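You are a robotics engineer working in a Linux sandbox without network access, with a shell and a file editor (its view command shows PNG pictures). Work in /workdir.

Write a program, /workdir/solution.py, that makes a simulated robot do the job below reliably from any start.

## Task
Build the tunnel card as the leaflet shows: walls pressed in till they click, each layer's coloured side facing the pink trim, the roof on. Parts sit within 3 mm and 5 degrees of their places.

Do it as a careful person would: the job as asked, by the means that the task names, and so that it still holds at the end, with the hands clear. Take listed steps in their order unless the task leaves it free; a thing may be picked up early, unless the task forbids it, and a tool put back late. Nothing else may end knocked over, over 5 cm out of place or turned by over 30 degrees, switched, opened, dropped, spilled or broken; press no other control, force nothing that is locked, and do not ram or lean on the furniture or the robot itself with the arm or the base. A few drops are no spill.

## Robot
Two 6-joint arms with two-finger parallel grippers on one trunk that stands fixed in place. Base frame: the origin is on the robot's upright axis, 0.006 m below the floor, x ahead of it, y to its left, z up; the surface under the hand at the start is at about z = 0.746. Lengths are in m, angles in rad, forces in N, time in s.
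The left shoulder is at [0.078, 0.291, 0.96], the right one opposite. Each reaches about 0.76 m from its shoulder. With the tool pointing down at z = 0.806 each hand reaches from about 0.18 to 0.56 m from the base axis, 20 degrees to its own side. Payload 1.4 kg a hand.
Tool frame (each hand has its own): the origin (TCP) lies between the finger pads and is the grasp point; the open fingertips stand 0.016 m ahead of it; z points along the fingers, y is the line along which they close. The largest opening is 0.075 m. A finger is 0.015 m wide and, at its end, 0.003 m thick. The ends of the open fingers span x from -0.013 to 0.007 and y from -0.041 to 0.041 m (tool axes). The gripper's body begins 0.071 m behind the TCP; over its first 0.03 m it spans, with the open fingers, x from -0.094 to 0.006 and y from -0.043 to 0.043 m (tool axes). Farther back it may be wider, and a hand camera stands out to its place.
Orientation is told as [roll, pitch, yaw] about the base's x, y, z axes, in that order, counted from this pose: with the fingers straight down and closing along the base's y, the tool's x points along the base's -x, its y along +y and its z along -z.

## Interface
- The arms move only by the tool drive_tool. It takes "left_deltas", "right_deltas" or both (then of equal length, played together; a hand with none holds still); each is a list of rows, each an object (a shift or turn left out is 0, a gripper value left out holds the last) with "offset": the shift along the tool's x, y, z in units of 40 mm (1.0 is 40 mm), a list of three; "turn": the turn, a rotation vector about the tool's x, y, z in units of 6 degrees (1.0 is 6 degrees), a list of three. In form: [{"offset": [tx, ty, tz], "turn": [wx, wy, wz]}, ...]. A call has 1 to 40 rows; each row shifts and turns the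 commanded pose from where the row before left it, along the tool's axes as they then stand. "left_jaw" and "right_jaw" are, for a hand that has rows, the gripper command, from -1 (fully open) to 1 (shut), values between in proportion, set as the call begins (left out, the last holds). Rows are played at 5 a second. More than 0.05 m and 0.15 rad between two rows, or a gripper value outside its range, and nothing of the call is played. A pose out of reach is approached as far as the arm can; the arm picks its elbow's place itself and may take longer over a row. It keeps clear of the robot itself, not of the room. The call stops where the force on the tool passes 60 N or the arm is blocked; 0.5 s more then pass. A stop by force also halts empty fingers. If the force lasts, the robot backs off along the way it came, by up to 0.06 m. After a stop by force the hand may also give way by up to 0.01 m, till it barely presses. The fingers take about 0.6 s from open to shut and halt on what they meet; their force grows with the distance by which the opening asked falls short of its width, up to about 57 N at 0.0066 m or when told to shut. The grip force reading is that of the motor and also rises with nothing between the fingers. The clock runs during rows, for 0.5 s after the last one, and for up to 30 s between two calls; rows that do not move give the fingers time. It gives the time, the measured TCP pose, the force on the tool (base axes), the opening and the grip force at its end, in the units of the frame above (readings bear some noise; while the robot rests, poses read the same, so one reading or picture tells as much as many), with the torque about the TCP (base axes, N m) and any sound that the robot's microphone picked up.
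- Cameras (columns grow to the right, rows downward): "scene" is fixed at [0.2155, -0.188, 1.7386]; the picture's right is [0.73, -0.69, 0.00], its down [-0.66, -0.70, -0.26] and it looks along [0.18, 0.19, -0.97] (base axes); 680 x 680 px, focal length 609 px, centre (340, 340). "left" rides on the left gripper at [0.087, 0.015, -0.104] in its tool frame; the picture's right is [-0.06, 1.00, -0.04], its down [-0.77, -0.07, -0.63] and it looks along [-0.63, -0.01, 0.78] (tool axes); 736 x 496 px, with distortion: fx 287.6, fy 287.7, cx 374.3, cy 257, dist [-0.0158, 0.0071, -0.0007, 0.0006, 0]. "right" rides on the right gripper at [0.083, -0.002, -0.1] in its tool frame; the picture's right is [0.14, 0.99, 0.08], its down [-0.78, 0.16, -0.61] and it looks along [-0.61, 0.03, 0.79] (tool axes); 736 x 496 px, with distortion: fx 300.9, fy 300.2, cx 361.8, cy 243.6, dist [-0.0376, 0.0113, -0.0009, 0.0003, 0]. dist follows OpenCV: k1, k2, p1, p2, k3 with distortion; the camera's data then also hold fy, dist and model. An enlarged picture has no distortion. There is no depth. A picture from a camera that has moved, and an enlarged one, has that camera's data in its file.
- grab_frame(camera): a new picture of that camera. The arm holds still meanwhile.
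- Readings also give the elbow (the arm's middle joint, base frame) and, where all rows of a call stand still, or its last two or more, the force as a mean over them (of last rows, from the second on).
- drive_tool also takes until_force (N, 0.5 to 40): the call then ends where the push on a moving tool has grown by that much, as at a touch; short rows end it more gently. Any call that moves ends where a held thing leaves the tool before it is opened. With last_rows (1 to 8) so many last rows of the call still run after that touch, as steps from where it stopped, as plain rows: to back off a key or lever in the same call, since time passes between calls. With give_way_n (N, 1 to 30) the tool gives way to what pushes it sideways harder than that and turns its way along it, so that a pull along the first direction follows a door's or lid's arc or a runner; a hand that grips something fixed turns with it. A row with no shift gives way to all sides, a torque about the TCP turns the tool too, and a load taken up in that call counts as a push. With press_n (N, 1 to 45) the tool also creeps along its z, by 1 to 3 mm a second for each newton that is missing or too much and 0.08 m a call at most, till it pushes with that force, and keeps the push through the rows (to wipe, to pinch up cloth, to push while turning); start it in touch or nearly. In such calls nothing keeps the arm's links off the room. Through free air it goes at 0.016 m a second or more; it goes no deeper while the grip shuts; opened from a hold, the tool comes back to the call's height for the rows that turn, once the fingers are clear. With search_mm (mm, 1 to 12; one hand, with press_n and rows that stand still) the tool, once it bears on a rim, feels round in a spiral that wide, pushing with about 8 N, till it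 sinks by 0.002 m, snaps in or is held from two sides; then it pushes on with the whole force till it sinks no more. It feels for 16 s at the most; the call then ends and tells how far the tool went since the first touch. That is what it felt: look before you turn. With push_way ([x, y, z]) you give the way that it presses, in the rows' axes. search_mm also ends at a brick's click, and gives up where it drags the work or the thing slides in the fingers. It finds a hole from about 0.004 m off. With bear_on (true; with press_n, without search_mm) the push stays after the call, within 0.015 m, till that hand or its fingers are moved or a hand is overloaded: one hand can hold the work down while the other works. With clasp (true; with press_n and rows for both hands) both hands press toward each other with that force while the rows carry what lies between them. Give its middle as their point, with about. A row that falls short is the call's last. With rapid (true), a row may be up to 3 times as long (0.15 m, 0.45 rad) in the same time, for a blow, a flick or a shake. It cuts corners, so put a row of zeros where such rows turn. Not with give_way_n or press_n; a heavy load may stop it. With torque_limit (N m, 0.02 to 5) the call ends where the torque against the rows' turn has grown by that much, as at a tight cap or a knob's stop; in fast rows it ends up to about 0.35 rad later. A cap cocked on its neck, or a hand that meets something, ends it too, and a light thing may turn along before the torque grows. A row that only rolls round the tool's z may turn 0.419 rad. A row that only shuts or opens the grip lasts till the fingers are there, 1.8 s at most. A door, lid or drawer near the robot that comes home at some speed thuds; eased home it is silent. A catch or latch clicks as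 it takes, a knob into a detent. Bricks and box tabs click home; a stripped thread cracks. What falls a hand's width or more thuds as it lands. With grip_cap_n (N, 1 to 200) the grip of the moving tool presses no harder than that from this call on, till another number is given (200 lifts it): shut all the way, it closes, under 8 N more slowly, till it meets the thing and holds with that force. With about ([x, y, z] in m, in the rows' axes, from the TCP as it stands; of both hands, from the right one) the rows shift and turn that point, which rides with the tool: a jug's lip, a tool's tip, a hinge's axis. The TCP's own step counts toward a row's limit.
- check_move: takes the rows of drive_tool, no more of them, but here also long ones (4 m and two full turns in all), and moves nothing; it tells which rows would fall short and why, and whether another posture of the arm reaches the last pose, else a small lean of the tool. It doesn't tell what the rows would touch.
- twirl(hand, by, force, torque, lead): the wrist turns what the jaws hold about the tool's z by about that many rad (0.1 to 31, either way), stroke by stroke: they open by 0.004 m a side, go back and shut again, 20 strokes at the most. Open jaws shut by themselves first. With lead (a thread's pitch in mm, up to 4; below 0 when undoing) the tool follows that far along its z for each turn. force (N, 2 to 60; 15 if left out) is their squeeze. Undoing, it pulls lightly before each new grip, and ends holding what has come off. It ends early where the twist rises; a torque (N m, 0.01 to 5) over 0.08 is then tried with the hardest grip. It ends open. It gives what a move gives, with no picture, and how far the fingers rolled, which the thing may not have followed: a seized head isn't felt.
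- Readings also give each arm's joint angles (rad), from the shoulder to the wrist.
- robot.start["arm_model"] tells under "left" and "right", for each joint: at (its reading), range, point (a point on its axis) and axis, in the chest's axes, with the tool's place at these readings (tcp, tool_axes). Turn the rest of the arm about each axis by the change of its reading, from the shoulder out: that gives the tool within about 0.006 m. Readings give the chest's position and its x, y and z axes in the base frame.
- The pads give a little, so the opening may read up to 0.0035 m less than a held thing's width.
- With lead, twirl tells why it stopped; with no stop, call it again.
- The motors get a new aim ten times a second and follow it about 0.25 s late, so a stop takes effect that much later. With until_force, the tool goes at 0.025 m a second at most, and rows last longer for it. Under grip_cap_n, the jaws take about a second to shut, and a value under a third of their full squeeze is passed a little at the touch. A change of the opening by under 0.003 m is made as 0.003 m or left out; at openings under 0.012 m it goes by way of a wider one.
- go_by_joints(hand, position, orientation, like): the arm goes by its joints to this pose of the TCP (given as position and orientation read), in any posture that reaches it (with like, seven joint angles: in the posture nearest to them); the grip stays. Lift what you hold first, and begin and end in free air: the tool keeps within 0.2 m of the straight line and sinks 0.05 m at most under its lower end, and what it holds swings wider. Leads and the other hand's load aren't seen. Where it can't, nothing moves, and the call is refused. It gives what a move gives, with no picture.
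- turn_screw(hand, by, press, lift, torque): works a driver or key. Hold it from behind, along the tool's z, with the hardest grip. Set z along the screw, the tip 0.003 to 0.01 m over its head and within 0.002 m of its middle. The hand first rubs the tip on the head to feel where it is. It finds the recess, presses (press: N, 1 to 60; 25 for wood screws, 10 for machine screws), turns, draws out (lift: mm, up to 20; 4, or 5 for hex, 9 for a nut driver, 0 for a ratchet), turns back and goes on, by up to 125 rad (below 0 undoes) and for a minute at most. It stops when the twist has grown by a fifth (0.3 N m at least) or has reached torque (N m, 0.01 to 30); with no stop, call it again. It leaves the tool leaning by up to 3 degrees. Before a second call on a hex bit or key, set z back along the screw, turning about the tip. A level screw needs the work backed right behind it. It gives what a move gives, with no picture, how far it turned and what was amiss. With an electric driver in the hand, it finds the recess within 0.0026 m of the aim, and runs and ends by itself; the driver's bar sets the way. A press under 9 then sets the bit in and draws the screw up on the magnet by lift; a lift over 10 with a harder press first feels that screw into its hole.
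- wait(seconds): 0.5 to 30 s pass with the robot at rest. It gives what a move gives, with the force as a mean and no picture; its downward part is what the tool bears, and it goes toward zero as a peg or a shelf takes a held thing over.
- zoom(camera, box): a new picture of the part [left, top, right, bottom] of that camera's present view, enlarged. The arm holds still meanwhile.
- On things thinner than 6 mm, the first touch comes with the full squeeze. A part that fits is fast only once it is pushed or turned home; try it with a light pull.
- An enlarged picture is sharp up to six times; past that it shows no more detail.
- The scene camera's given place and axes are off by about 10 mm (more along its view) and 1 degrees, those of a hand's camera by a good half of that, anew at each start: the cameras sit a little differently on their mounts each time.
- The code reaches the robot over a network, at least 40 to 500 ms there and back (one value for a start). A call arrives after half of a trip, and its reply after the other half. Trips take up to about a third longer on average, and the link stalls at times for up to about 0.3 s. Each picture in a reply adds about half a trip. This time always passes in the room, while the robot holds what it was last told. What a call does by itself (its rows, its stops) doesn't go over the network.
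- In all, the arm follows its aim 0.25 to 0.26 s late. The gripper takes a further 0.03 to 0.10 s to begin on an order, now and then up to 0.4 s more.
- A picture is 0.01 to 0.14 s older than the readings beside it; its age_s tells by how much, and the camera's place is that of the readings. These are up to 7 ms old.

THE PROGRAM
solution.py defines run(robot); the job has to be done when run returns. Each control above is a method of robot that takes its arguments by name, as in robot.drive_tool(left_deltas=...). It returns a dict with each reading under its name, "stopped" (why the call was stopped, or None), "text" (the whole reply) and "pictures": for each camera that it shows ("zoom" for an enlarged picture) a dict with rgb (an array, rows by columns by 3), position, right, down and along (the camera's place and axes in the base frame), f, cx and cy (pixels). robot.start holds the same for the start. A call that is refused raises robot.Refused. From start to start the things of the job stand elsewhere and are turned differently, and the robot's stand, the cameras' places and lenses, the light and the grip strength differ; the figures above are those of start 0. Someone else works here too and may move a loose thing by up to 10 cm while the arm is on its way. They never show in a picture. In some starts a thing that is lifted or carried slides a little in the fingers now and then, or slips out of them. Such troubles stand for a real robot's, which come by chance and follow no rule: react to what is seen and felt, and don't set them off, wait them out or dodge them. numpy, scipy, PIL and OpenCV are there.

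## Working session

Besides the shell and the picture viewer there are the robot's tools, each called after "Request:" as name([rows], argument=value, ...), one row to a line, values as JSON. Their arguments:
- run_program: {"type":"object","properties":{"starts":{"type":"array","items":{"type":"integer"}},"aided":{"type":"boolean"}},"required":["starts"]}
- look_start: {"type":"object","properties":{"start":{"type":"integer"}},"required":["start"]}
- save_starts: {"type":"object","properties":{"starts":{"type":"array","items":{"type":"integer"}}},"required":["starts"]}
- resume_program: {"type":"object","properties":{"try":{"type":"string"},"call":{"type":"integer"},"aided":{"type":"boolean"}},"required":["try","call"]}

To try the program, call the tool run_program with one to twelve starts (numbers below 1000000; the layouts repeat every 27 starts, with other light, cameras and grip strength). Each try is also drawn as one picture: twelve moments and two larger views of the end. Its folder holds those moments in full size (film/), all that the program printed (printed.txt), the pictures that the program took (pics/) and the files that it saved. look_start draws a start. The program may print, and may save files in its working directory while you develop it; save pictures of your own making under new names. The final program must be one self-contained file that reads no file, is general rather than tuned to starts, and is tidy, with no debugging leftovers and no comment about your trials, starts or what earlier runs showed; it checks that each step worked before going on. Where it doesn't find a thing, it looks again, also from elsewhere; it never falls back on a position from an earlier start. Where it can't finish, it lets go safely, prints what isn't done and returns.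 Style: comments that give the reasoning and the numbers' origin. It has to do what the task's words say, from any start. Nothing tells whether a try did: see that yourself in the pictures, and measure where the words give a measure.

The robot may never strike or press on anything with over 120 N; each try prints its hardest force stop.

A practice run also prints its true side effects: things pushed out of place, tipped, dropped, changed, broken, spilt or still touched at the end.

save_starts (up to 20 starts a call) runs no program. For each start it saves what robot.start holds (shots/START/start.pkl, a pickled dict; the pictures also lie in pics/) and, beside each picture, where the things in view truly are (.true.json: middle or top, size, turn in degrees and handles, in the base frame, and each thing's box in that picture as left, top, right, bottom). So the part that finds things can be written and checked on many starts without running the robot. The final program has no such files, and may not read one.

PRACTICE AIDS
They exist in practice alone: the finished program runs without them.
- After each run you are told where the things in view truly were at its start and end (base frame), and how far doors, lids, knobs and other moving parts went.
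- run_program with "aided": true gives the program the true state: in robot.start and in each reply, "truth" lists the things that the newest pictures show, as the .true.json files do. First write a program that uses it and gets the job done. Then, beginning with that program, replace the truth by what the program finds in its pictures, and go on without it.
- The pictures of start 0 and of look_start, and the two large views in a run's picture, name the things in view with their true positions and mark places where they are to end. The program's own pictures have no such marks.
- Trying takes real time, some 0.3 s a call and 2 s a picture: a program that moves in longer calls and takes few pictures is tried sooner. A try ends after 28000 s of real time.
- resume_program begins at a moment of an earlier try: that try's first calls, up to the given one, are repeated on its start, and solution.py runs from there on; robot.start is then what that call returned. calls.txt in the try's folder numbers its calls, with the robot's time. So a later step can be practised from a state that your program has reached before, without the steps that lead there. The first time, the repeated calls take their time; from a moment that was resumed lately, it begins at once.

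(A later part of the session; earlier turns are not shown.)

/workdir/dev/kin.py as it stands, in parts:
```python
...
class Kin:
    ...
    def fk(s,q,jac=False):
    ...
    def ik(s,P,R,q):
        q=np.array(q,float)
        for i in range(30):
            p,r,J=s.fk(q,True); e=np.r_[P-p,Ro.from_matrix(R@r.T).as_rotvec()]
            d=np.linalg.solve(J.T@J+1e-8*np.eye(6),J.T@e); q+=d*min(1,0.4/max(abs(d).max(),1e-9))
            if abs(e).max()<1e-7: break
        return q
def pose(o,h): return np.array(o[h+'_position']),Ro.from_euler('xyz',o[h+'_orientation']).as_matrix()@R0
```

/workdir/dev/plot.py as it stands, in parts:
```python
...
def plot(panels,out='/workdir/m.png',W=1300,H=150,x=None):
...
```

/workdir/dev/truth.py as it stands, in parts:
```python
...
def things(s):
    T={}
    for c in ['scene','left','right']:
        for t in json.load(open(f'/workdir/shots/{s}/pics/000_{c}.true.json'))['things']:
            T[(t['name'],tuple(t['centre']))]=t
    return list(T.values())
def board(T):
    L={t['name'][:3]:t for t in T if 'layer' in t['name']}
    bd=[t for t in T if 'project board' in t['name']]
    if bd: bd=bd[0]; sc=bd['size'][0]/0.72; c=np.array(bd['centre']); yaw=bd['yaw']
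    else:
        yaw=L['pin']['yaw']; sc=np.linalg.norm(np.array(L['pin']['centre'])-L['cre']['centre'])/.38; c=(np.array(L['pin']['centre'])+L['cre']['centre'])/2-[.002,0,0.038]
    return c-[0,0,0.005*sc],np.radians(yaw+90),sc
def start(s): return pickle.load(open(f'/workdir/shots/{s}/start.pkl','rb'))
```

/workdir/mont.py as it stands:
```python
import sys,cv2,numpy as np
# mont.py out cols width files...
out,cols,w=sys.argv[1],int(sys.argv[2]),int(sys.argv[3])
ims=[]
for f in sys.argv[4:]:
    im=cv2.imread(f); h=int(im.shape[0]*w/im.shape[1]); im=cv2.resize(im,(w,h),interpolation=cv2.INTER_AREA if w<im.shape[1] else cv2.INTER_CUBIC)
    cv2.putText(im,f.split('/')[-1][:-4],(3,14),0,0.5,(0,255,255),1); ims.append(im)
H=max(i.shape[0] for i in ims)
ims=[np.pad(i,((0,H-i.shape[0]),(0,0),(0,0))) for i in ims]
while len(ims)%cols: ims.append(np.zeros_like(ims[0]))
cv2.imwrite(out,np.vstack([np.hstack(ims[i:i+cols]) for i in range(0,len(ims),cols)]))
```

```bash
cd /workdir && cat > dev/aik.py <<'E'
import numpy as np
RNG=np.array([[-2.58309, 3.01942], [-1.53589, 2.05949], [0.03491, 3.05433], [-1.53589, 1.53589], [0.03491, 3.10669], [-2.05949, 2.05949]])
L1=0.264;L2=np.hypot(.245,.06);A2=np.arctan2(.06,.245)
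def aik(h,P,R):
    sg=1 if h=='right' else -1
    W=P-R@[0.044,0,0.1663]; d=W-[0.06,-0.3*sg,0.96]
    a=np.arctan2(d[1],d[0]); u=np.array([np.cos(a),np.sin(a),0]); n=np.array([-u[1],u[0],0])
    z=R[:,2]; side=np.arcsin(z@n); pitch=np.arctan2(z@u,-z[2])
    r=d@u-0.02-0.074*np.sin(pitch); hh=d[2]+0.074*np.cos(pitch); D=np.hypot(r,hh)
    c=(D*D-L1*L1-L2*L2)/(2*L1*L2); e=np.arccos(np.clip(c,-1,1))
    q1=np.arctan2(r,hh)-np.arctan2(L2*np.sin(e),L1+L2*np.cos(e)); q2=e+A2; q3=np.pi-pitch-q1-q2
    x0=-(u*np.cos(pitch)+np.array([0,0,np.sin(pitch)])); y0=np.cross(z,x0)
    roll=np.arctan2(R[:,0]@y0,R[:,0]@x0)
    return np.array([a*sg,q1,q2,q3,np.pi/2-side*sg,roll*sg]),L1+L2-D
E
cat > a2.py <<'E'
import sys; sys.path.insert(0,'dev')
from kin import *; from truth import *; from aik import *
np.set_printoptions(precision=4,suppress=True,linewidth=200)
st=start(0); K={h:Kin(st,h) for h in('left','right')}
for h in K:
    q=np.array([.3,.5,1.2,.6,1.1,.7]); print(aik(h,*K[h].fk(q)))
def Rz(a): return Ro.from_euler('z',a).as_matrix()
def margin(h,P,R):
    q,m=aik(h,P,R)
    bad=np.where((q<RNG[:,0]+0.1)|(q>RNG[:,1]-0.1))[0]
    return '%4d%s'%(m*1000,'abcdef'[bad[-1]] if len(bad) else ' ')
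TH=(0,15,30,45,60,75,90)
for s in (0,7,9,13,14,16,18,26):
    c,yaw,sc=board(things(s)); B=Rz(yaw)
    for h,sg in(('left',1),('right',-1)):
      for cs in (1,-1):
        out=''
        for nm,p in(('hi',[0.02,sg*0.035,0.185]),('lo',[0.02,sg*0.035,0.10]),('pick',[0.085 if sg>0 else 0,sg*0.22,0.08])):
          m=[]
          for th in TH:
            t=np.radians(th); zt=np.array([0,-sg*np.sin(t),-np.cos(t)]); xt=cs*np.array([0,sg*np.cos(t),-np.sin(t)])
            R=B@np.c_[xt,np.cross(zt,xt),zt]
            m.append(margin(h,c+B@p,R))
          out+=f' {nm}'+''.join(m)
        print('%2d'%s,h[0],'near' if cs>0 else 'far ',out)
E
python3 a2.py
```

```text
(array([0.3005, 0.5009, 1.1987, 0.6002, 1.1003, 0.7003]), np.float64(0.058132727893644764))
(array([0.2996, 0.5001, 1.1995, 0.6004, 1.0998, 0.6997]), np.float64(0.058230027260610884))
 0 l near  hi -58d -29d   0d  31   63  102  144  lo -32d   0d  30   59   87  117  140  pick -10d   0d   7    9    4d -15f -67f
 0 l far   hi -17f  12f  39   64   88f 117f 140f lo  11f  39f  63   83   98f 116f 116f pick   4    9    9    5   -6d -30d -85d
 0 r near  hi -19d  10d  40   72  104  143  188  lo   9   41   73  102  130  161  183  pick 112  123  130  130  120   94f  53f
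 0 r far   hi  22f  52f  80  106  130f 159f 183f lo  53f  82f 107  126  141f 158f 157f pick 127  132  130  122  106   76   29d
 7 l near  hi-122d -83d -41    0   44   86  113  lo -99d -57  -15   25   63   97  108  pick -39d -15d   7   25   41   58   94e
 7 l far   hi -67f -27f  11f  47f  79f 106f 108f lo -41f  -2f  32f  62f  86f 100f  85f pick  -6d  12   27   36   41   47   68f
 7 r near  hi  41   58   73   87   96   95   52f lo  72   92  107  118  122  114   48f pick 132  125  111   91f  65f  35f   9f
 7 r far   hi  65   81   94  103  106   99   47e lo  98  112  120  122  116   99   27e pick 121  107   89   67   42d  13d -13d
 9 l near  hi -53d -22d  10   43   78  119  158  lo -26d   7   40   72  102  134  154  pick   3d  15   24   28   26    8d -47f
 9 l far   hi  -9f  22f  52f  79f 106f 136f 153f lo  20f  50f  77f  98f 116f 134f 129f pick  20   27   29   26   16   -6d -66e
 9 r near  hi -70d -45d -19d   6   32   65  116  lo -44d -16d   9   33   55   81  112  pick  44   52   55   53   42   16f -23f
 9 r far   hi -34d  -9d  13   33   52   76f 112f lo  -6d  17   36   51   62   77f  90f pick  54   56   53   45   29    1d -43d
13 l near  hi -77d -37d   4   48   93  138  168  lo -51d  -8   34   77  117  152  164  pick  12   36   58   76   90  102  147e
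13 l far   hi -21f  20f  60f  98f 133f 161f 163f lo   7f  48f  85f 117f 142f 156f 139f pick  45   64   78   86   88   89  118f
13 r near  hi  77   98  118  138  154  164  114f lo 113  137  158  176  187  188  110f pick 188  183  171  152f 127f  98f  73f
13 r far   hi 107  128  146  161  170  170  110e lo 146  165  179  185  184  173   89e pick 180  168  151  130  104   76d  49d
14 l near  hi-118d -84d -48  -12   25   65   95  lo -96d -59  -23   10   43   75   89  pick -57d -39d -23  -12   -6   -5  -91f
14 l far   hi -70f -36f  -3f  25f  53f  81f  89f lo -46f -12f  15f  40f  60f  76f  66f pick -32d -20d -12   -9  -12  -20 -111e
14 r near  hi -37d -17d   2d  21   38   54  127e lo -11d  10   30   47   59   70  121e pick  60   60   56   44   25f  -5f -36f
14 r far   hi  -8d  10d  27   40   50   58  120f lo  18   36   48   56   58   58   95f pick  60   54   43   28    6d -23d -58d
16 l near  hi-153d-120d -87  -52  -16   24   57  lo-129d -95  -61  -28    3   36   54  pick -96d -79d -65  -55  -48  -47 -129f
16 l far   hi-107f -75f -44f -15f  11f  41f  54f lo -82f -51f -23f   0f  20f  39f  35f pick -74d -61d -54  -50  -52  -58 -145e
16 r near  hi -32d -12d   7d  26   44   62  139e lo  -4d  18   38   55   69   80  135e pick  68   68   63   52   33f   4f -23f
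16 r far   hi  -3d  16d  33   48   59   68  135f lo  26   44   58   66   70   71  112f pick  68   62   52   38   17d -11d -43d
18 l near  hi -42d -17d   8   34   60   92  147  lo -15d  12   39   63   85  109  143  pick  -6d   0d   0d  -2d -14d -40f -79f
18 l far   hi  -6d  18   41   62   80  104f 142f lo  22   47   66   80   91  105f 119f pick   0d   1d  -2d -11d -26d -54d -97d
18 r near  hi-116d -87d -56d -26    5   44   83  lo -92d -60d -30   -1   26   57   79  pick   9   23   33   39   38   23  -36f
18 r far   hi -75f -45f -18d   6f  30f  59f  79f lo -49f -21f   2   22f  39f  57f  59f pick  27   36   40   38   29    8d -56e
26 l near  hi -24d   2d  29   55   82  115  170  lo   4d  33   60   85  108  133  165  pick  15   21   23   19    7d -19f -57f
26 l far   hi  13f  39   63   84  103  127f 165f lo  44f  68   89  104  114  128f 139f pick  23   23   19   10   -5d -33d -76d
26 r near  hi-106d -76d -46d -14   17   56   95  lo -82d -50d -19   10   39   70   91  pick  20   35   46   51   50   35  -24f
26 r far   hi -64f -34f  -6d  18f  42f  71f  91f lo -38f  -9f  14   34f  51f  70f  70f pick  40   49   52   50   41   20  -44e
```

```bash
cd /workdir && cat > dev/exp_head.py <<'E'
import pickle,time
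class Arm:
    def __init__(s,robot,h,log):
        s.robot=robot;s.h=h;s.K=Kin(robot.start,h);s.P,s.R=pose(robot.start,h);s.log=log;s.o=robot.start
    def q(s): return np.array(s.o[s.h+'_joint angles'])[s.K.idx]
    def rows(s,P,R,n=None):
        d=np.array(P)-s.P; w=Ro.from_matrix(R@s.R.T).as_rotvec()
        n=n or max(1,int(np.ceil(max(np.linalg.norm(d)/0.035,np.linalg.norm(w)/0.12))))
        rows=[]
        for i in range(n):
            rows.append({'offset':list(s.R.T@d/n/0.04),'turn':list(s.R.T@w/n/np.radians(6))})
            s.P=s.P+d/n; s.R=Ro.from_rotvec(w/n).as_matrix()@s.R
        return rows
    def play(s,rows,tag='',jaw=None,**k):
        if jaw is not None: k[s.h+'_jaw']=jaw
        s.o=o=s.robot.drive_tool(**{s.h+'_deltas':rows},**k)
        s.log.append(dict(h=s.h,tag=tag,P=s.P.copy(),R=s.R.copy(),o={a:b for a,b in o.items() if a not in('pictures',)}))
        if o['stopped']: print(tag,o['stopped'])
        return o
    def go(s,P,R,n=None,hold=0,**k): return s.play(s.rows(P,R,n)+[{}]*hold,**k)
def Rz(a): return Ro.from_euler('z',a).as_matrix()
def side_tool(sg,th,cs=1):
    t=np.radians(th); zt=np.array([0,-sg*np.sin(t),-np.cos(t)]); xt=cs*np.array([0,sg*np.cos(t),-np.sin(t)]); return np.c_[xt,np.cross(zt,xt),zt]
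def fwd_tool(th):
    t=np.radians(th); zt=np.array([np.sin(t),0,-np.cos(t)]); xt=np.array([-np.cos(t),0,-np.sin(t)]); return np.c_[xt,np.cross(zt,xt),zt]
def proj(c,P):
    d=np.array(P)-c['position']; z=d@c['along']
    return np.array([c['cx']+c['f']*(d@c['right'])/z, c['cy']+c['f']*(d@c['down'])/z]),z
def zoom_at(robot,cam,c,P,r):
    p,z=proj(c,P); r=r*c['f']/z; H,W=c['rgb'].shape[:2]; ry=r*H/W
    p=np.clip(p,[r,ry],[W-r,H-ry])
    return robot.zoom(camera=cam,box=[int(p[0]-r),int(p[1]-ry),int(p[0]+r),int(p[1]+ry)])
def save(robot,log): pickle.dump((dict((a,b) for a,b in robot.start.items() if a!='pictures'),log),open('log.pkl','wb'))
E
cat > dev/e.py <<'E'
def run(robot):
    log=[]; A=Arm(robot,'right',log); L=Arm(robot,'left',log); rng=np.random.default_rng(0)
    A.go([0.40,-0.10,0.95],side_tool(-1,35),hold=3)
    L.go([0.36,0.22,0.98],side_tool(1,80),hold=3)
    c=robot.grab_frame(camera='left')['pictures']['left']; zoom_at(robot,'left',c,[0.40,-0.15,1.0],0.2)
    zoom_at(robot,'scene',robot.start['pictures']['scene'],[0.40,-0.17,1.03],0.2)
    q0=A.K.ik(A.P,A.R,A.q()); q=q0.copy()
    st=np.array([1,1,1,2,2,2])*1e-3
    for sg,m in((1,12),(-1,24),(1,12)):
        for i in range(m): q+=sg*st; A.go(*A.K.fk(q),tag='ramp')
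    for i in range(60):
        A.go(*A.K.fk(q0+st*rng.normal(size=6)*6),tag='rand')
    for i in range(30):
        q=q0+st*rng.normal(size=6)*2
        A.play(A.rows(*A.K.fk(q-st*12))+[{}]+A.rows(*A.K.fk(q),n=3),tag='back')
    for i in range(30):
        q=q0+st*rng.normal(size=6)*2; rows=[]
        for a in (8,-7,6,-5,4,-3,2,-1,0): rows+=A.rows(*A.K.fk(q-st*a*.7))
        A.play(rows,tag='dith')
    save(robot,log)
E
cat dev/kin.py dev/exp_head.py dev/e.py > solution.py
```

```text
(no output)
```

Request:
run_program(starts=[6])

```text
start 6: the program ran to its end; ended at 218 s after 173 calls; force stops 0; side effects: none; picture: runs/007_start6/film.png
truly, at the start (base frame, m): orange sky layer middle [0.358, -0.216, 0.796], turned -94.0 degrees; purple hill layer middle [0.549, 0.144, 0.788], turned -94.0 degrees; teal tree layer middle [0.379, 0.155, 0.791], turned -94.0 degrees; pink tulip layer middle [0.443, -0.221, 0.794], turned -94.0 degrees; cream window layer middle [0.46, 0.149, 0.796], turned -94.0 degrees; tunnel card roof middle [0.529, -0.256, 0.765], turned -94.0 degrees; white grooved wall middle [0.489, 0.27, 0.803], turned 86.0 degrees; white grooved wall middle [0.391, -0.34, 0.803], turned 86.0 degrees; tunnel card base middle [0.452, -0.036, 0.758], turned -94.0 degrees; blue project board middle [0.45, -0.036, 0.757], turned -94.0 degrees; tunnel card leaflet middle [0.715, -0.091, 0.877], turned -95.0 degrees
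truly, at the end (base frame, m): orange sky layer middle [0.358, -0.216, 0.796], turned -94.0 degrees; purple hill layer middle [0.549, 0.144, 0.788], turned -94.0 degrees; teal tree layer middle [0.379, 0.155, 0.791], turned -94.0 degrees; pink tulip layer middle [0.443, -0.221, 0.794], turned -94.0 degrees; cream window layer middle [0.46, 0.149, 0.796], turned -94.0 degrees; tunnel card roof middle [0.529, -0.256, 0.765], turned -94.0 degrees; white grooved wall middle [0.489, 0.27, 0.803], turned 86.0 degrees; white grooved wall middle [0.391, -0.34, 0.803], turned 86.0 degrees; tunnel card base middle [0.452, -0.036, 0.758], turned -94.0 degrees; blue project board middle [0.45, -0.036, 0.757], turned -94.0 degrees; tunnel card leaflet middle [0.715, -0.091, 0.877], turned -95.0 degrees
```

```bash
cd /workdir && cat > a1.py <<'E'
import pickle,numpy as np,sys
sys.path.insert(0,'dev')
from kin import *; from plot import plot
np.set_printoptions(precision=2,suppress=True,linewidth=200)
s,log=pickle.load(open(sys.argv[1],'rb'))
h='right';K=Kin(s,h)
log=[l for l in log if l['h']==h]
qm=np.array([l['o'][h+'_joint angles'] for l in log])[:,K.idx]
qc=np.array([K.ik(l['P'],l['R'],q) for l,q in zip(log,qm)])
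qp=np.array([K.ik(*pose(l['o'],h),q) for l,q in zip(log,qm)])
tau=np.array([K.fk(q,True)[2].T@np.r_[l['o'][h+'_force'],l['o'][h+'_wrist_torque']] for l,q in zip(log,qm)])
print(np.round((qp-qm).mean(0)*1e3,2),np.round((qp-qm).std(0)*1e3,2))
e=qm-qc
for j in range(6): print(j,np.polyfit(e[:,j],tau[:,j],1),np.corrcoef(e[:,j],tau[:,j])[0,1], tau[:,j].min(),tau[:,j].max())
for tag in('ramp','rand','back','dith'):
    m=np.array([l['tag']==tag for l in log]); ep=np.array([pose(l['o'],h)[0]-l['P'] for l in log])
    print(tag,e[m].mean(0)*1e3,e[m].std(0)*1e3,ep[m].std(0)*1e3)
plot([(f'j{j}',[(qc[:,j]-qc[0,j])*1e3,(qm[:,j]-qc[0,j])*1e3,e[:,j]*1e3,tau[:,j]*[12,12,12,100,100,100][j]]) for j in range(6)])
E
python3 a1.py runs/007_start6/log.pkl; python3 mont.py m2.png 2 680 runs/007_start6/pics/*zoom.png
```

```text
[ 0.49 -0.49  0.35  0.24  0.04  0.24] [0.68 0.87 1.33 1.36 0.89 0.97]
0 [28.94 -0.04] 0.1307774005706883 -1.2677900905114274 1.0117691425246431
1 [31.97 -0.04] 0.17864186051439823 -1.1291404282511746 1.2171007171736636
2 [1.38 0.03] 0.005601654364295593 -2.573677201867818 2.565230580971961
3 [16.26  0.01] 0.08682258440838148 -2.0362965686696706 1.7019207957065863
4 [2.02 0.02] 0.07284001215546936 -0.28754159501156357 0.35026336383584694
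5 [ 4.67 -0.01] 0.12550246826238032 -0.3718112321492121 0.32693876015826967
ramp [ 0.15  1.22 -0.66 -0.62  0.69  0.46] [1.49 2.35 3.37 3.24 4.65 3.61] [0.61 0.49 0.85]
rand [-0.12  1.56 -0.76 -0.19  0.55 -0.26] [2.1  3.45 3.9  5.15 4.97 4.35] [0.92 0.85 1.06]
back [-2.79 -0.62 -2.11 -3.47 -6.29 -5.81] [1.28 2.17 3.49 2.81 1.88 2.06] [0.61 0.49 0.68]
dith [  0.43   5.06 -10.36   5.37   0.04   1.32] [1.71 1.97 4.6  2.78 1.89 3.13] [0.6  0.63 0.77]
```

View /workdir/m.png

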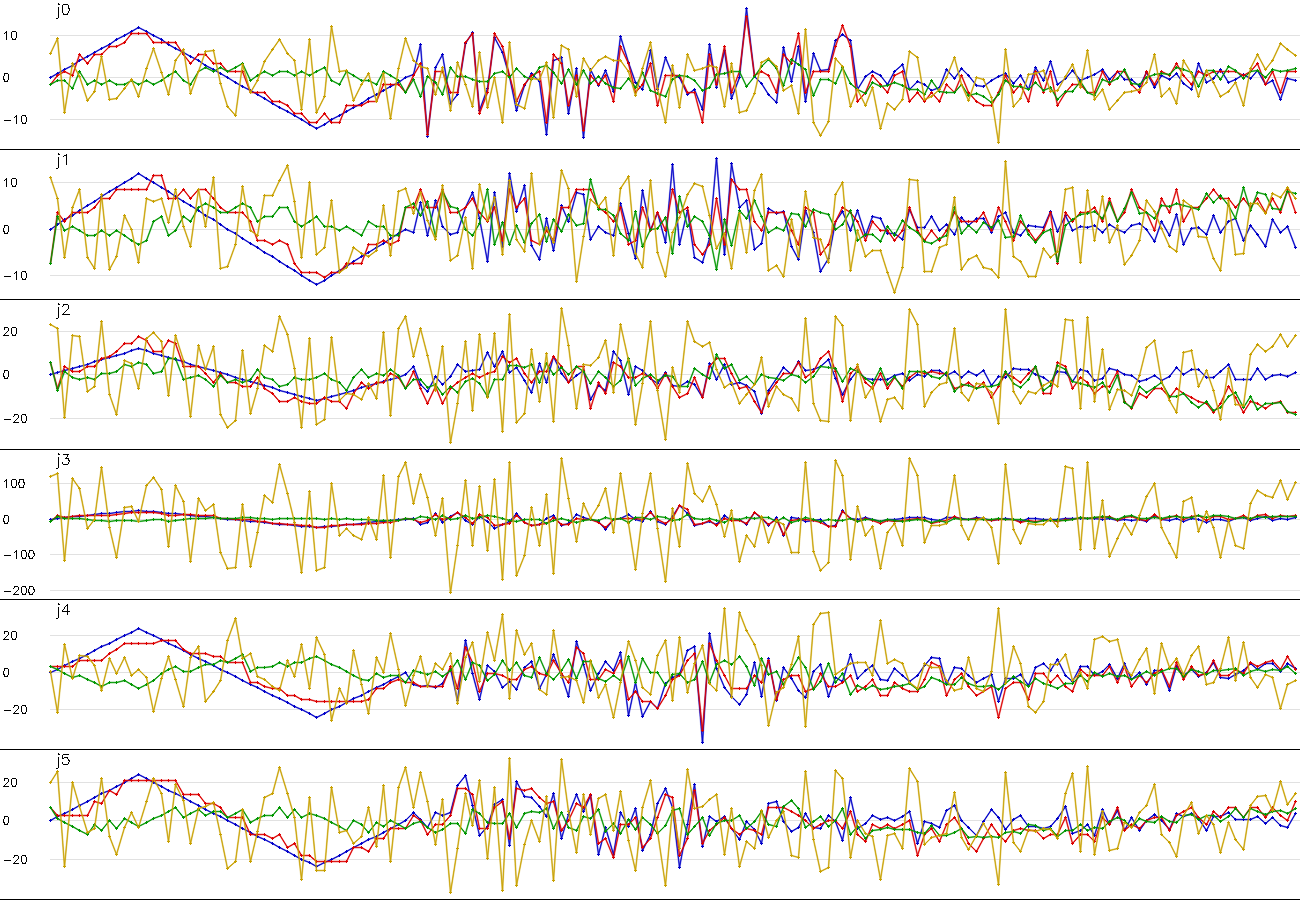

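View /workdir/m2.png

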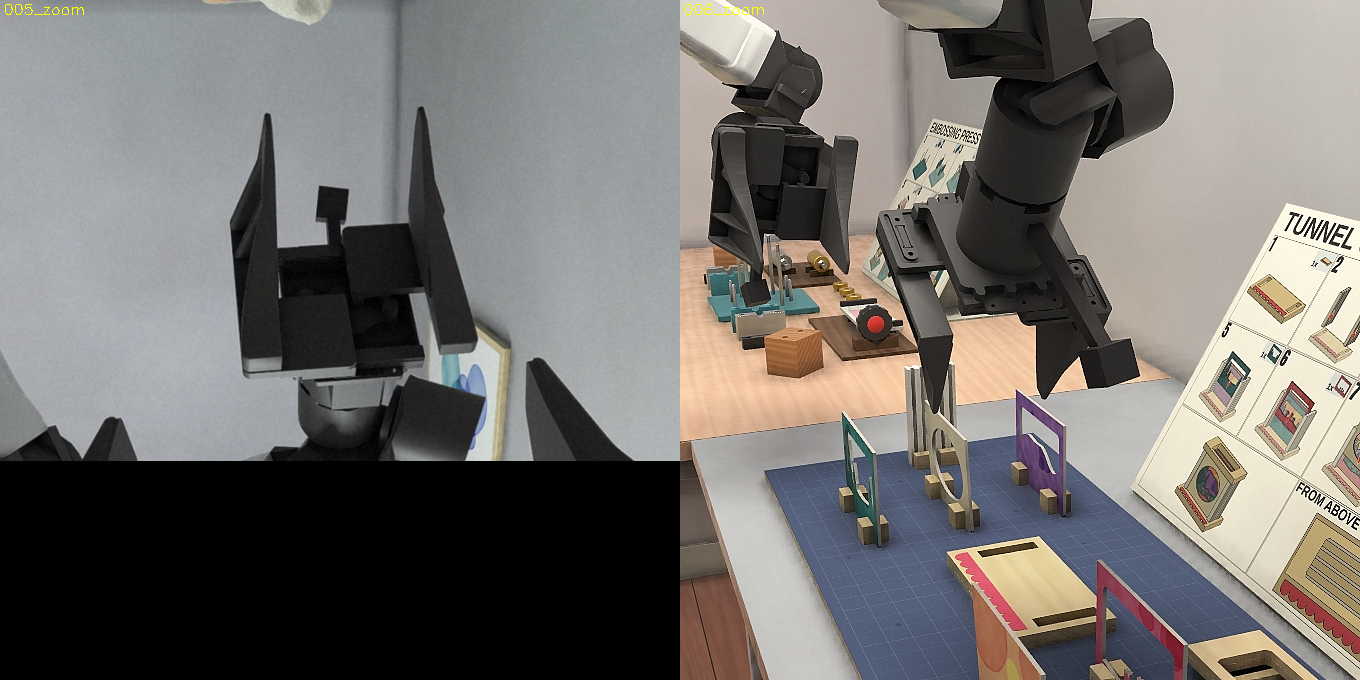

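```bash
cd /workdir && cat > dev/e.py <<'E'
def run(robot):
    log=[]; A={h:Arm(robot,h,log) for h in('left','right')}; rng=np.random.default_rng(0)
    T=robot.start['truth']; b=[t for t in T if 'project board' in t['name']][0]
    c=np.array(b['centre'])-[0,0,.005]; B=Rz(np.radians(b['yaw']+90)); sc=b['size'][0]/.72
    W=lambda p:c+B@np.array(p)*sc/1000
    def grab(h,tag):
        p=robot.grab_frame(camera=h)['pictures'][h]; log[-1]['pic']=tag; return p
    for h,sg in(('left',1),('right',-1)): A[h].go([0.27,sg*0.42,0.99],fwd_tool(0))
    robot.grab_frame(camera='scene')
    for h,sg in(('left',1),('right',-1)):
        a=A[h]; n=0
        while n<22:
            kind=rng.integers(3)
            R=B@(fwd_tool(rng.uniform(0,45)) if kind==0 else side_tool(sg,rng.uniform(15,50),1 if kind==1 else -1))
            P=W([rng.uniform(-90,90),sg*rng.uniform(0,300),rng.uniform(160,230)])
            q,m=aik(h,P,R)
            if m<0.015 or ((q<RNG[:,0]+0.1)|(q>RNG[:,1]-0.1)).any(): continue
            q0,_=aik(h,a.P,a.R); rows=[]; k=int(abs(q-q0).max()/0.09)+3
            for i in range(k):
                p,r=a.K.fk(q0+(q-q0)*(i+1)/k); p[2]=max(p[2],c[2]+.16); rows+=a.rows(p,r)
            while len(rows)>38: a.play(rows[:38]); rows=rows[38:]
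            a.play(rows+[{}]*2,jaw=[-1,-1,0,0.6,1][n%5]); grab(h,'cal'); n+=1
        q,_=aik(h,W([-30,sg*62,170]),B@fwd_tool(20)); q0,_=aik(h,a.P,a.R); rows=[]
        for i in range(25): rows+=a.rows(*a.K.fk(q0+(q-q0)*(i+1)/25))
        a.play(rows[:40],jaw=-1)
        if h=='right':
            a.go(W([-20,-20,70]),B@fwd_tool(5),hold=2); p=grab(h,'base')
            zoom_at(robot,h,p,W([8,-62,12]),0.07); zoom_at(robot,h,p,W([8,62,12]),0.07)
            a.go(W([-30,-20,170]),B@fwd_tool(20))
        w=[t for t in T if 'wall' in t['name'] and (t['centre'][1]-c[1])*sg>0][0]
        top=np.array(w['centre'])+[0,0,.052]
        a.go(top+[0.0,0,0.05],B@fwd_tool(10),hold=2); p=grab(h,'wall'); zoom_at(robot,h,p,top,0.06)
        a.go(W([-150,sg*190,170]),B@fwd_tool(20)); 
        for x in(-87,0,87):
            a.go(W([x-40,sg*190,135]),B@fwd_tool(25),hold=2); p=grab(h,'layer'); zoom_at(robot,h,p,W([x,sg*190,45 if x<50 or sg>0 else 10]),0.11)
        a.go([0.27,sg*0.42,0.99],fwd_tool(0))
    save(robot,log)
E
cat dev/kin.py dev/aik.py dev/exp_head.py dev/e.py > solution.py
```

```text
(no output)
```

Request:
run_program(starts=[3,4], aided=true)

```text
start 3: the program ran to its end; ended at 288 s after 126 calls; force stops 0; side effects: none; picture: runs/008_start3/film.png
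truly, at the start (base frame, m): orange sky layer middle [0.39, -0.247, 0.794], turned -84.0 degrees; purple hill layer middle [0.52, 0.144, 0.786], turned -84.0 degrees; teal tree layer middle [0.348, 0.127, 0.789], turned -84.0 degrees; pink tulip layer middle [0.474, -0.238, 0.792], turned -84.0 degrees; cream window layer middle [0.432, 0.135, 0.794], turned -84.0 degrees; tunnel card roof middle [0.566, -0.259, 0.763], turned -84.0 degrees; white grooved wall middle [0.422, 0.285, 0.801], turned 90.0 degrees; white grooved wall middle [0.442, -0.366, 0.801], turned 96.0 degrees; tunnel card base middle [0.453, -0.052, 0.755], turned -84.0 degrees; blue project board middle [0.451, -0.052, 0.754], turned -84.0 degrees
truly, at the end (base frame, m): orange sky layer middle [0.39, -0.247, 0.794], turned -84.0 degrees; purple hill layer middle [0.52, 0.144, 0.786], turned -84.0 degrees; teal tree layer middle [0.348, 0.127, 0.789], turned -84.0 degrees; pink tulip layer middle [0.474, -0.238, 0.792], turned -84.0 degrees; cream window layer middle [0.432, 0.135, 0.794], turned -84.0 degrees; tunnel card roof middle [0.566, -0.259, 0.763], turned -84.0 degrees; white grooved wall middle [0.422, 0.285, 0.801], turned 90.0 degrees; white grooved wall middle [0.442, -0.366, 0.801], turned 96.0 degrees; beech feed block middle [0.275, 0.702, 0.768], turned -81.0 degrees; black bearing clamp middle [0.305, 0.799, 0.75], turned -81.0 degrees

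start 4: the program ran to its end; ended at 291 s after 129 calls; force stops 0; side effects: none; picture: runs/008_start4/film.png
truly, at the start (base frame, m): orange sky layer middle [0.315, -0.2, 0.787], turned -97.0 degrees; purple hill layer middle [0.511, 0.133, 0.78], turned -97.0 degrees; teal tree layer middle [0.35, 0.151, 0.783], turned -97.0 degrees; pink tulip layer middle [0.393, -0.209, 0.786], turned -97.0 degrees; cream window layer middle [0.429, 0.142, 0.788], turned -97.0 degrees; tunnel card roof middle [0.473, -0.246, 0.759], turned -97.0 degrees; white grooved wall middle [0.46, 0.255, 0.794], turned 83.0 degrees; white grooved wall middle [0.338, -0.32, 0.794], turned 83.0 degrees; tunnel card base middle [0.41, -0.033, 0.751], turned -97.0 degrees; blue project board middle [0.408, -0.033, 0.75], turned -97.0 degrees; tunnel card leaflet middle [0.702, -0.009, 0.871], turned -95.0 degrees
truly, at the end (base frame, m): orange sky layer middle [0.315, -0.2, 0.787], turned -97.0 degrees; purple hill layer middle [0.511, 0.133, 0.78], turned -97.0 degrees; teal tree layer middle [0.35, 0.151, 0.783], turned -97.0 degrees; pink tulip layer middle [0.393, -0.209, 0.786], turned -97.0 degrees; cream window layer middle [0.429, 0.142, 0.788], turned -97.0 degrees; tunnel card roof middle [0.473, -0.246, 0.759], turned -97.0 degrees; white grooved wall middle [0.46, 0.255, 0.794], turned 83.0 degrees; white grooved wall middle [0.338, -0.32, 0.794], turned 83.0 degrees
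```

```bash
cd /workdir; python3 mont.py m.png 3 520 runs/008_start3/pics/*zoom.png;  python3 mont.py m2.png 4 368 $(ls runs/008_start3/pics/*left.png | head -12)
```

```text
(no output)
```

View /workdir/m.png

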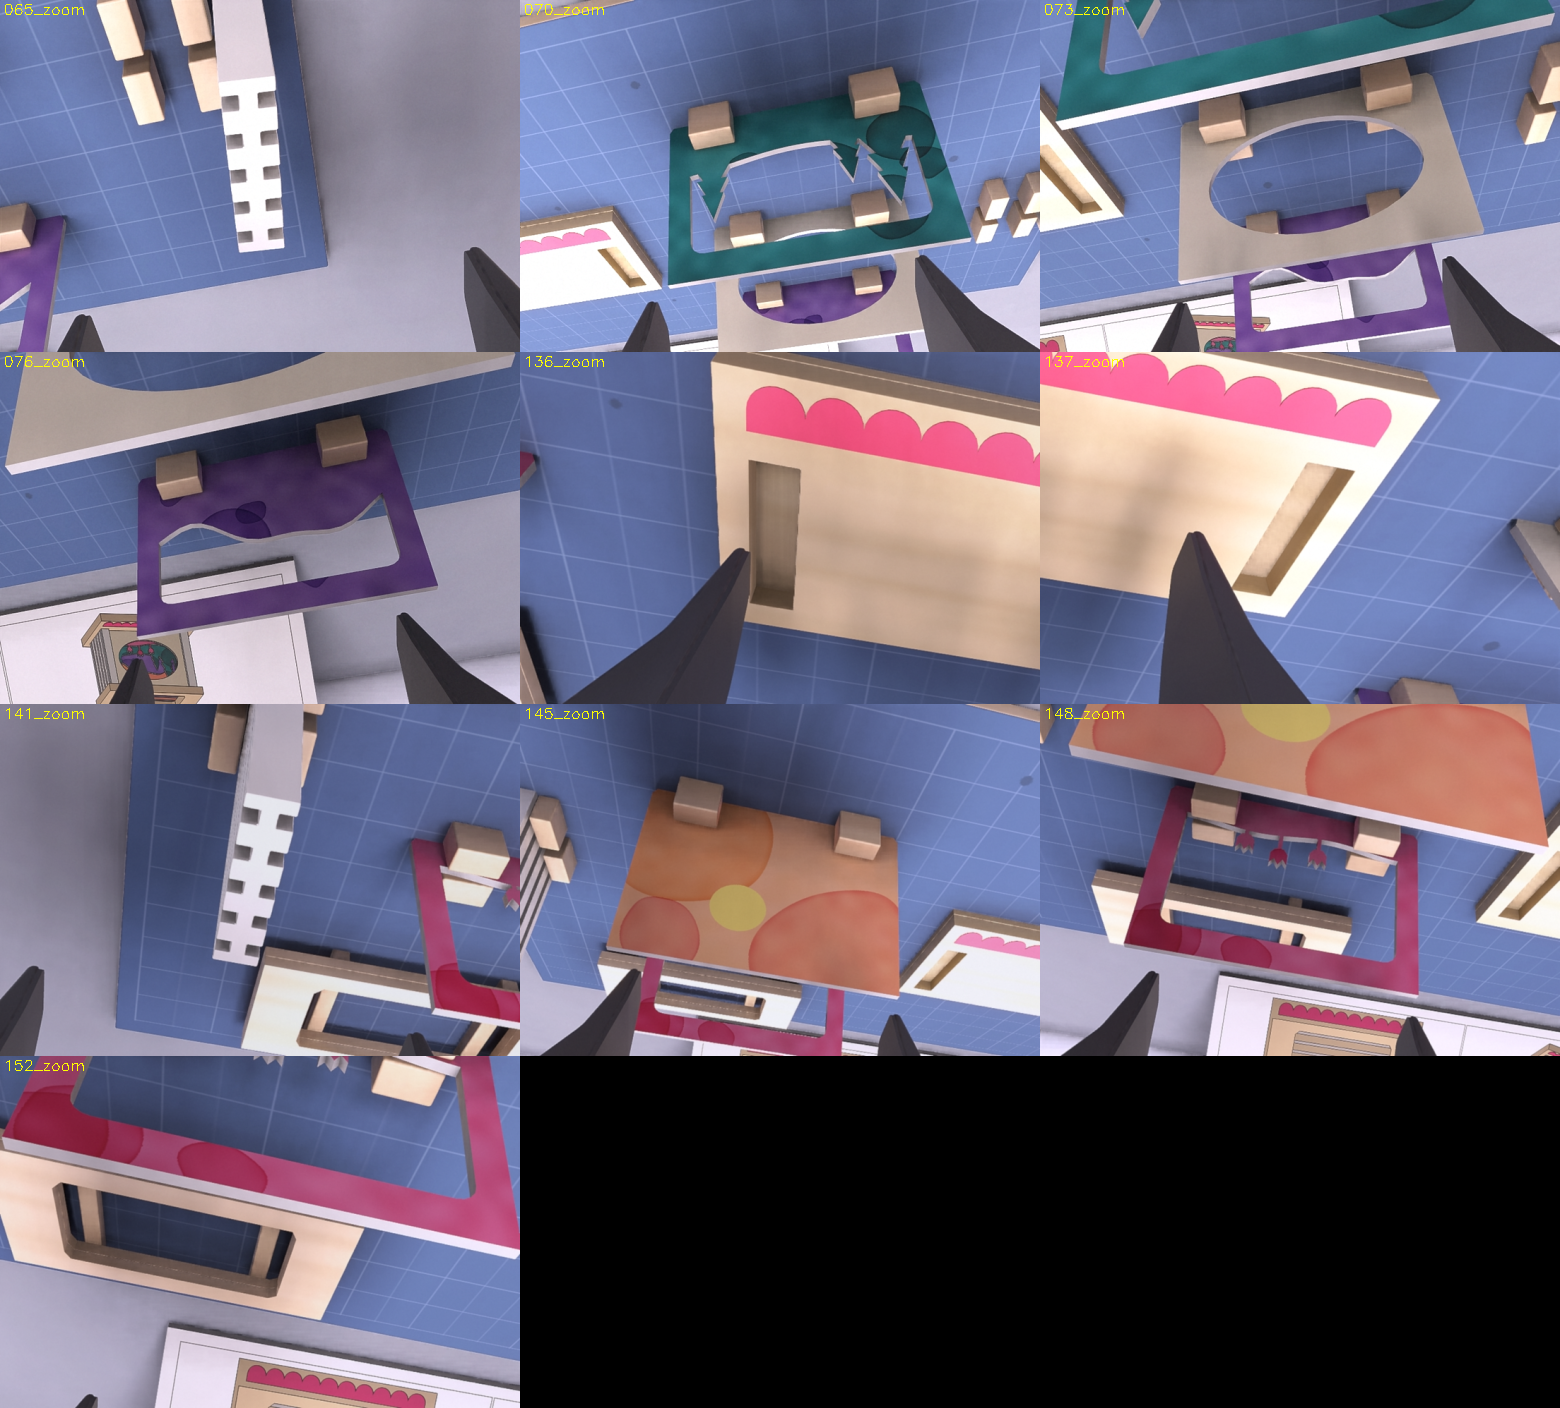

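View /workdir/m2.png

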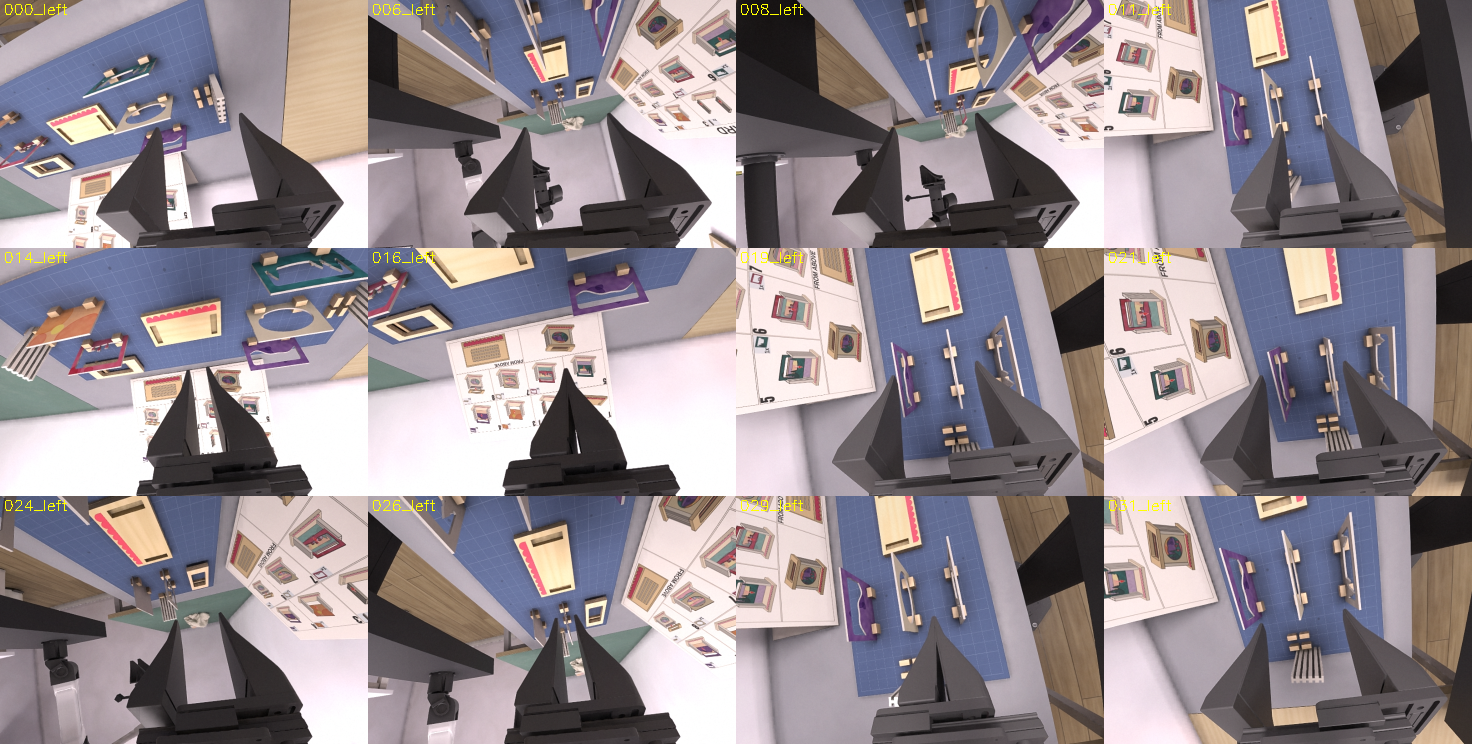

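```bash
cd /workdir && cat > dev/pics.py <<'E'
import json,cv2,numpy as np
def load(f):
    c=json.load(open(f[:-4]+'.json'))
    c={k:(np.array(v) if isinstance(v,list) else v) for k,v in c.items()}
    c['rgb']=cv2.imread(f)[:,:,::-1].copy(); return c
E
cat > a3.py <<'E'
import sys; sys.path.insert(0,'dev')
from pics import *
import glob
# pixel convention: compare a zoom with its full picture
for full,z in(('135_right','136_zoom'),('069_left','070_zoom'),('144_right','145_zoom')):
  a=load(f'runs/008_start3/pics/{full}.png'); b=load(f'runs/008_start3/pics/{z}.png')
  print({k:v for k,v in b.items() if k in('f','cx','cy','fy','position')},a['position'])
  H,W=b['rgb'].shape[:2]
  u,v=np.meshgrid(np.arange(W)+.5,np.arange(H)+.5)
  P=np.stack([(u-b['cx'])/b['f'],(v-b['cy'])/b.get('fy',b['f']),np.ones_like(u)],-1).reshape(-1,3)
  K=np.array([[a['f'],0,a['cx']-.5],[0,a['fy'],a['cy']-.5],[0,0,1]])
  uv=cv2.projectPoints(P,np.zeros(3),np.zeros(3),K,a['dist'].astype(float))[0].reshape(H,W,2).astype(np.float32)
  w=cv2.remap(a['rgb'],uv[...,0],uv[...,1],cv2.INTER_CUBIC)
  g=lambda x:cv2.GaussianBlur(x.mean(2).astype(np.float32),(0,0),2)
  M=cv2.findTransformECC(g(b['rgb']),g(w),np.eye(2,3,dtype=np.float32),cv2.MOTION_AFFINE)[1]; print(M.round(4),(M@[W/2,H/2,1]-[W/2,H/2])*a['f']/b['f'])
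c=load(glob.glob('runs/008_start3/pics/00[1-9]_scene.png')[0]); im=c['rgb']
hsv=cv2.cvtColor(im,cv2.COLOR_RGB2HSV); m=((hsv[...,0]>100)&(hsv[...,0]<122)&(hsv[...,1]>80)).astype(np.uint8)
n,l,st,_=cv2.connectedComponentsWithStats(m); m=(l==1+st[1:,4].argmax()).astype(np.uint8)
hull=cv2.convexHull(cv2.findNonZero(m)); q=cv2.approxPolyN(hull,4)[0].astype(float); print(q)
q=q[np.argsort(np.arctan2(*(q-q.mean(0)).T[::-1]))]
dst=np.array([[-150,360],[150,360],[150,-360],[-150,-360]])
k=2; D=np.c_[(370-dst[:,1])*k,(160-dst[:,0])*k]
Hm=cv2.getPerspectiveTransform(q.astype(np.float32),D.astype(np.float32))
o=cv2.warpPerspective(im,Hm,(740*k,320*k),flags=cv2.INTER_CUBIC)
cv2.imwrite('m.png',np.clip((o[:,:,::-1].astype(float)-30)*1.8,0,255))
E
python3 a3.py
```

```text
{'position': array([ 0.3427, -0.0948,  0.913 ]), 'f': 991.9, 'cx': 598.1, 'cy': 368.9} [ 0.3427 -0.0948  0.913 ]
[[ 9.9980e-01  1.5000e-03 -6.9700e-02]
 [-2.0000e-04  1.0005e+00  2.9400e-01]] [0.06917129 0.10816651]
{'position': array([0.1902, 0.1137, 0.9436]), 'f': 694.3, 'cx': 331.7, 'cy': 429.5} [0.1902 0.1137 0.9436]
[[ 9.993e-01 -4.000e-04  4.595e-01]
 [ 5.000e-04  9.998e-01  6.350e-02]] [0.05197372 0.08012503]
{'position': array([ 0.2283, -0.2762,  0.941 ]), 'f': 690.2, 'cx': 360.9, 'cy': 438.6} [ 0.2283 -0.2762  0.941 ]
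[[ 9.997e-01  6.000e-04 -9.640e-02]
 [-3.000e-04  1.000e+00  3.198e-01]] [-0.02671702  0.09111508]
[[488. 554.]
 [200. 223.]
 [332. 123.]
 [622. 427.]][ WARN:0@0.643] global loadsave.cpp:1063 imwrite_ Unsupported depth image for selected encoder is fallbacked to CV_8U.
```

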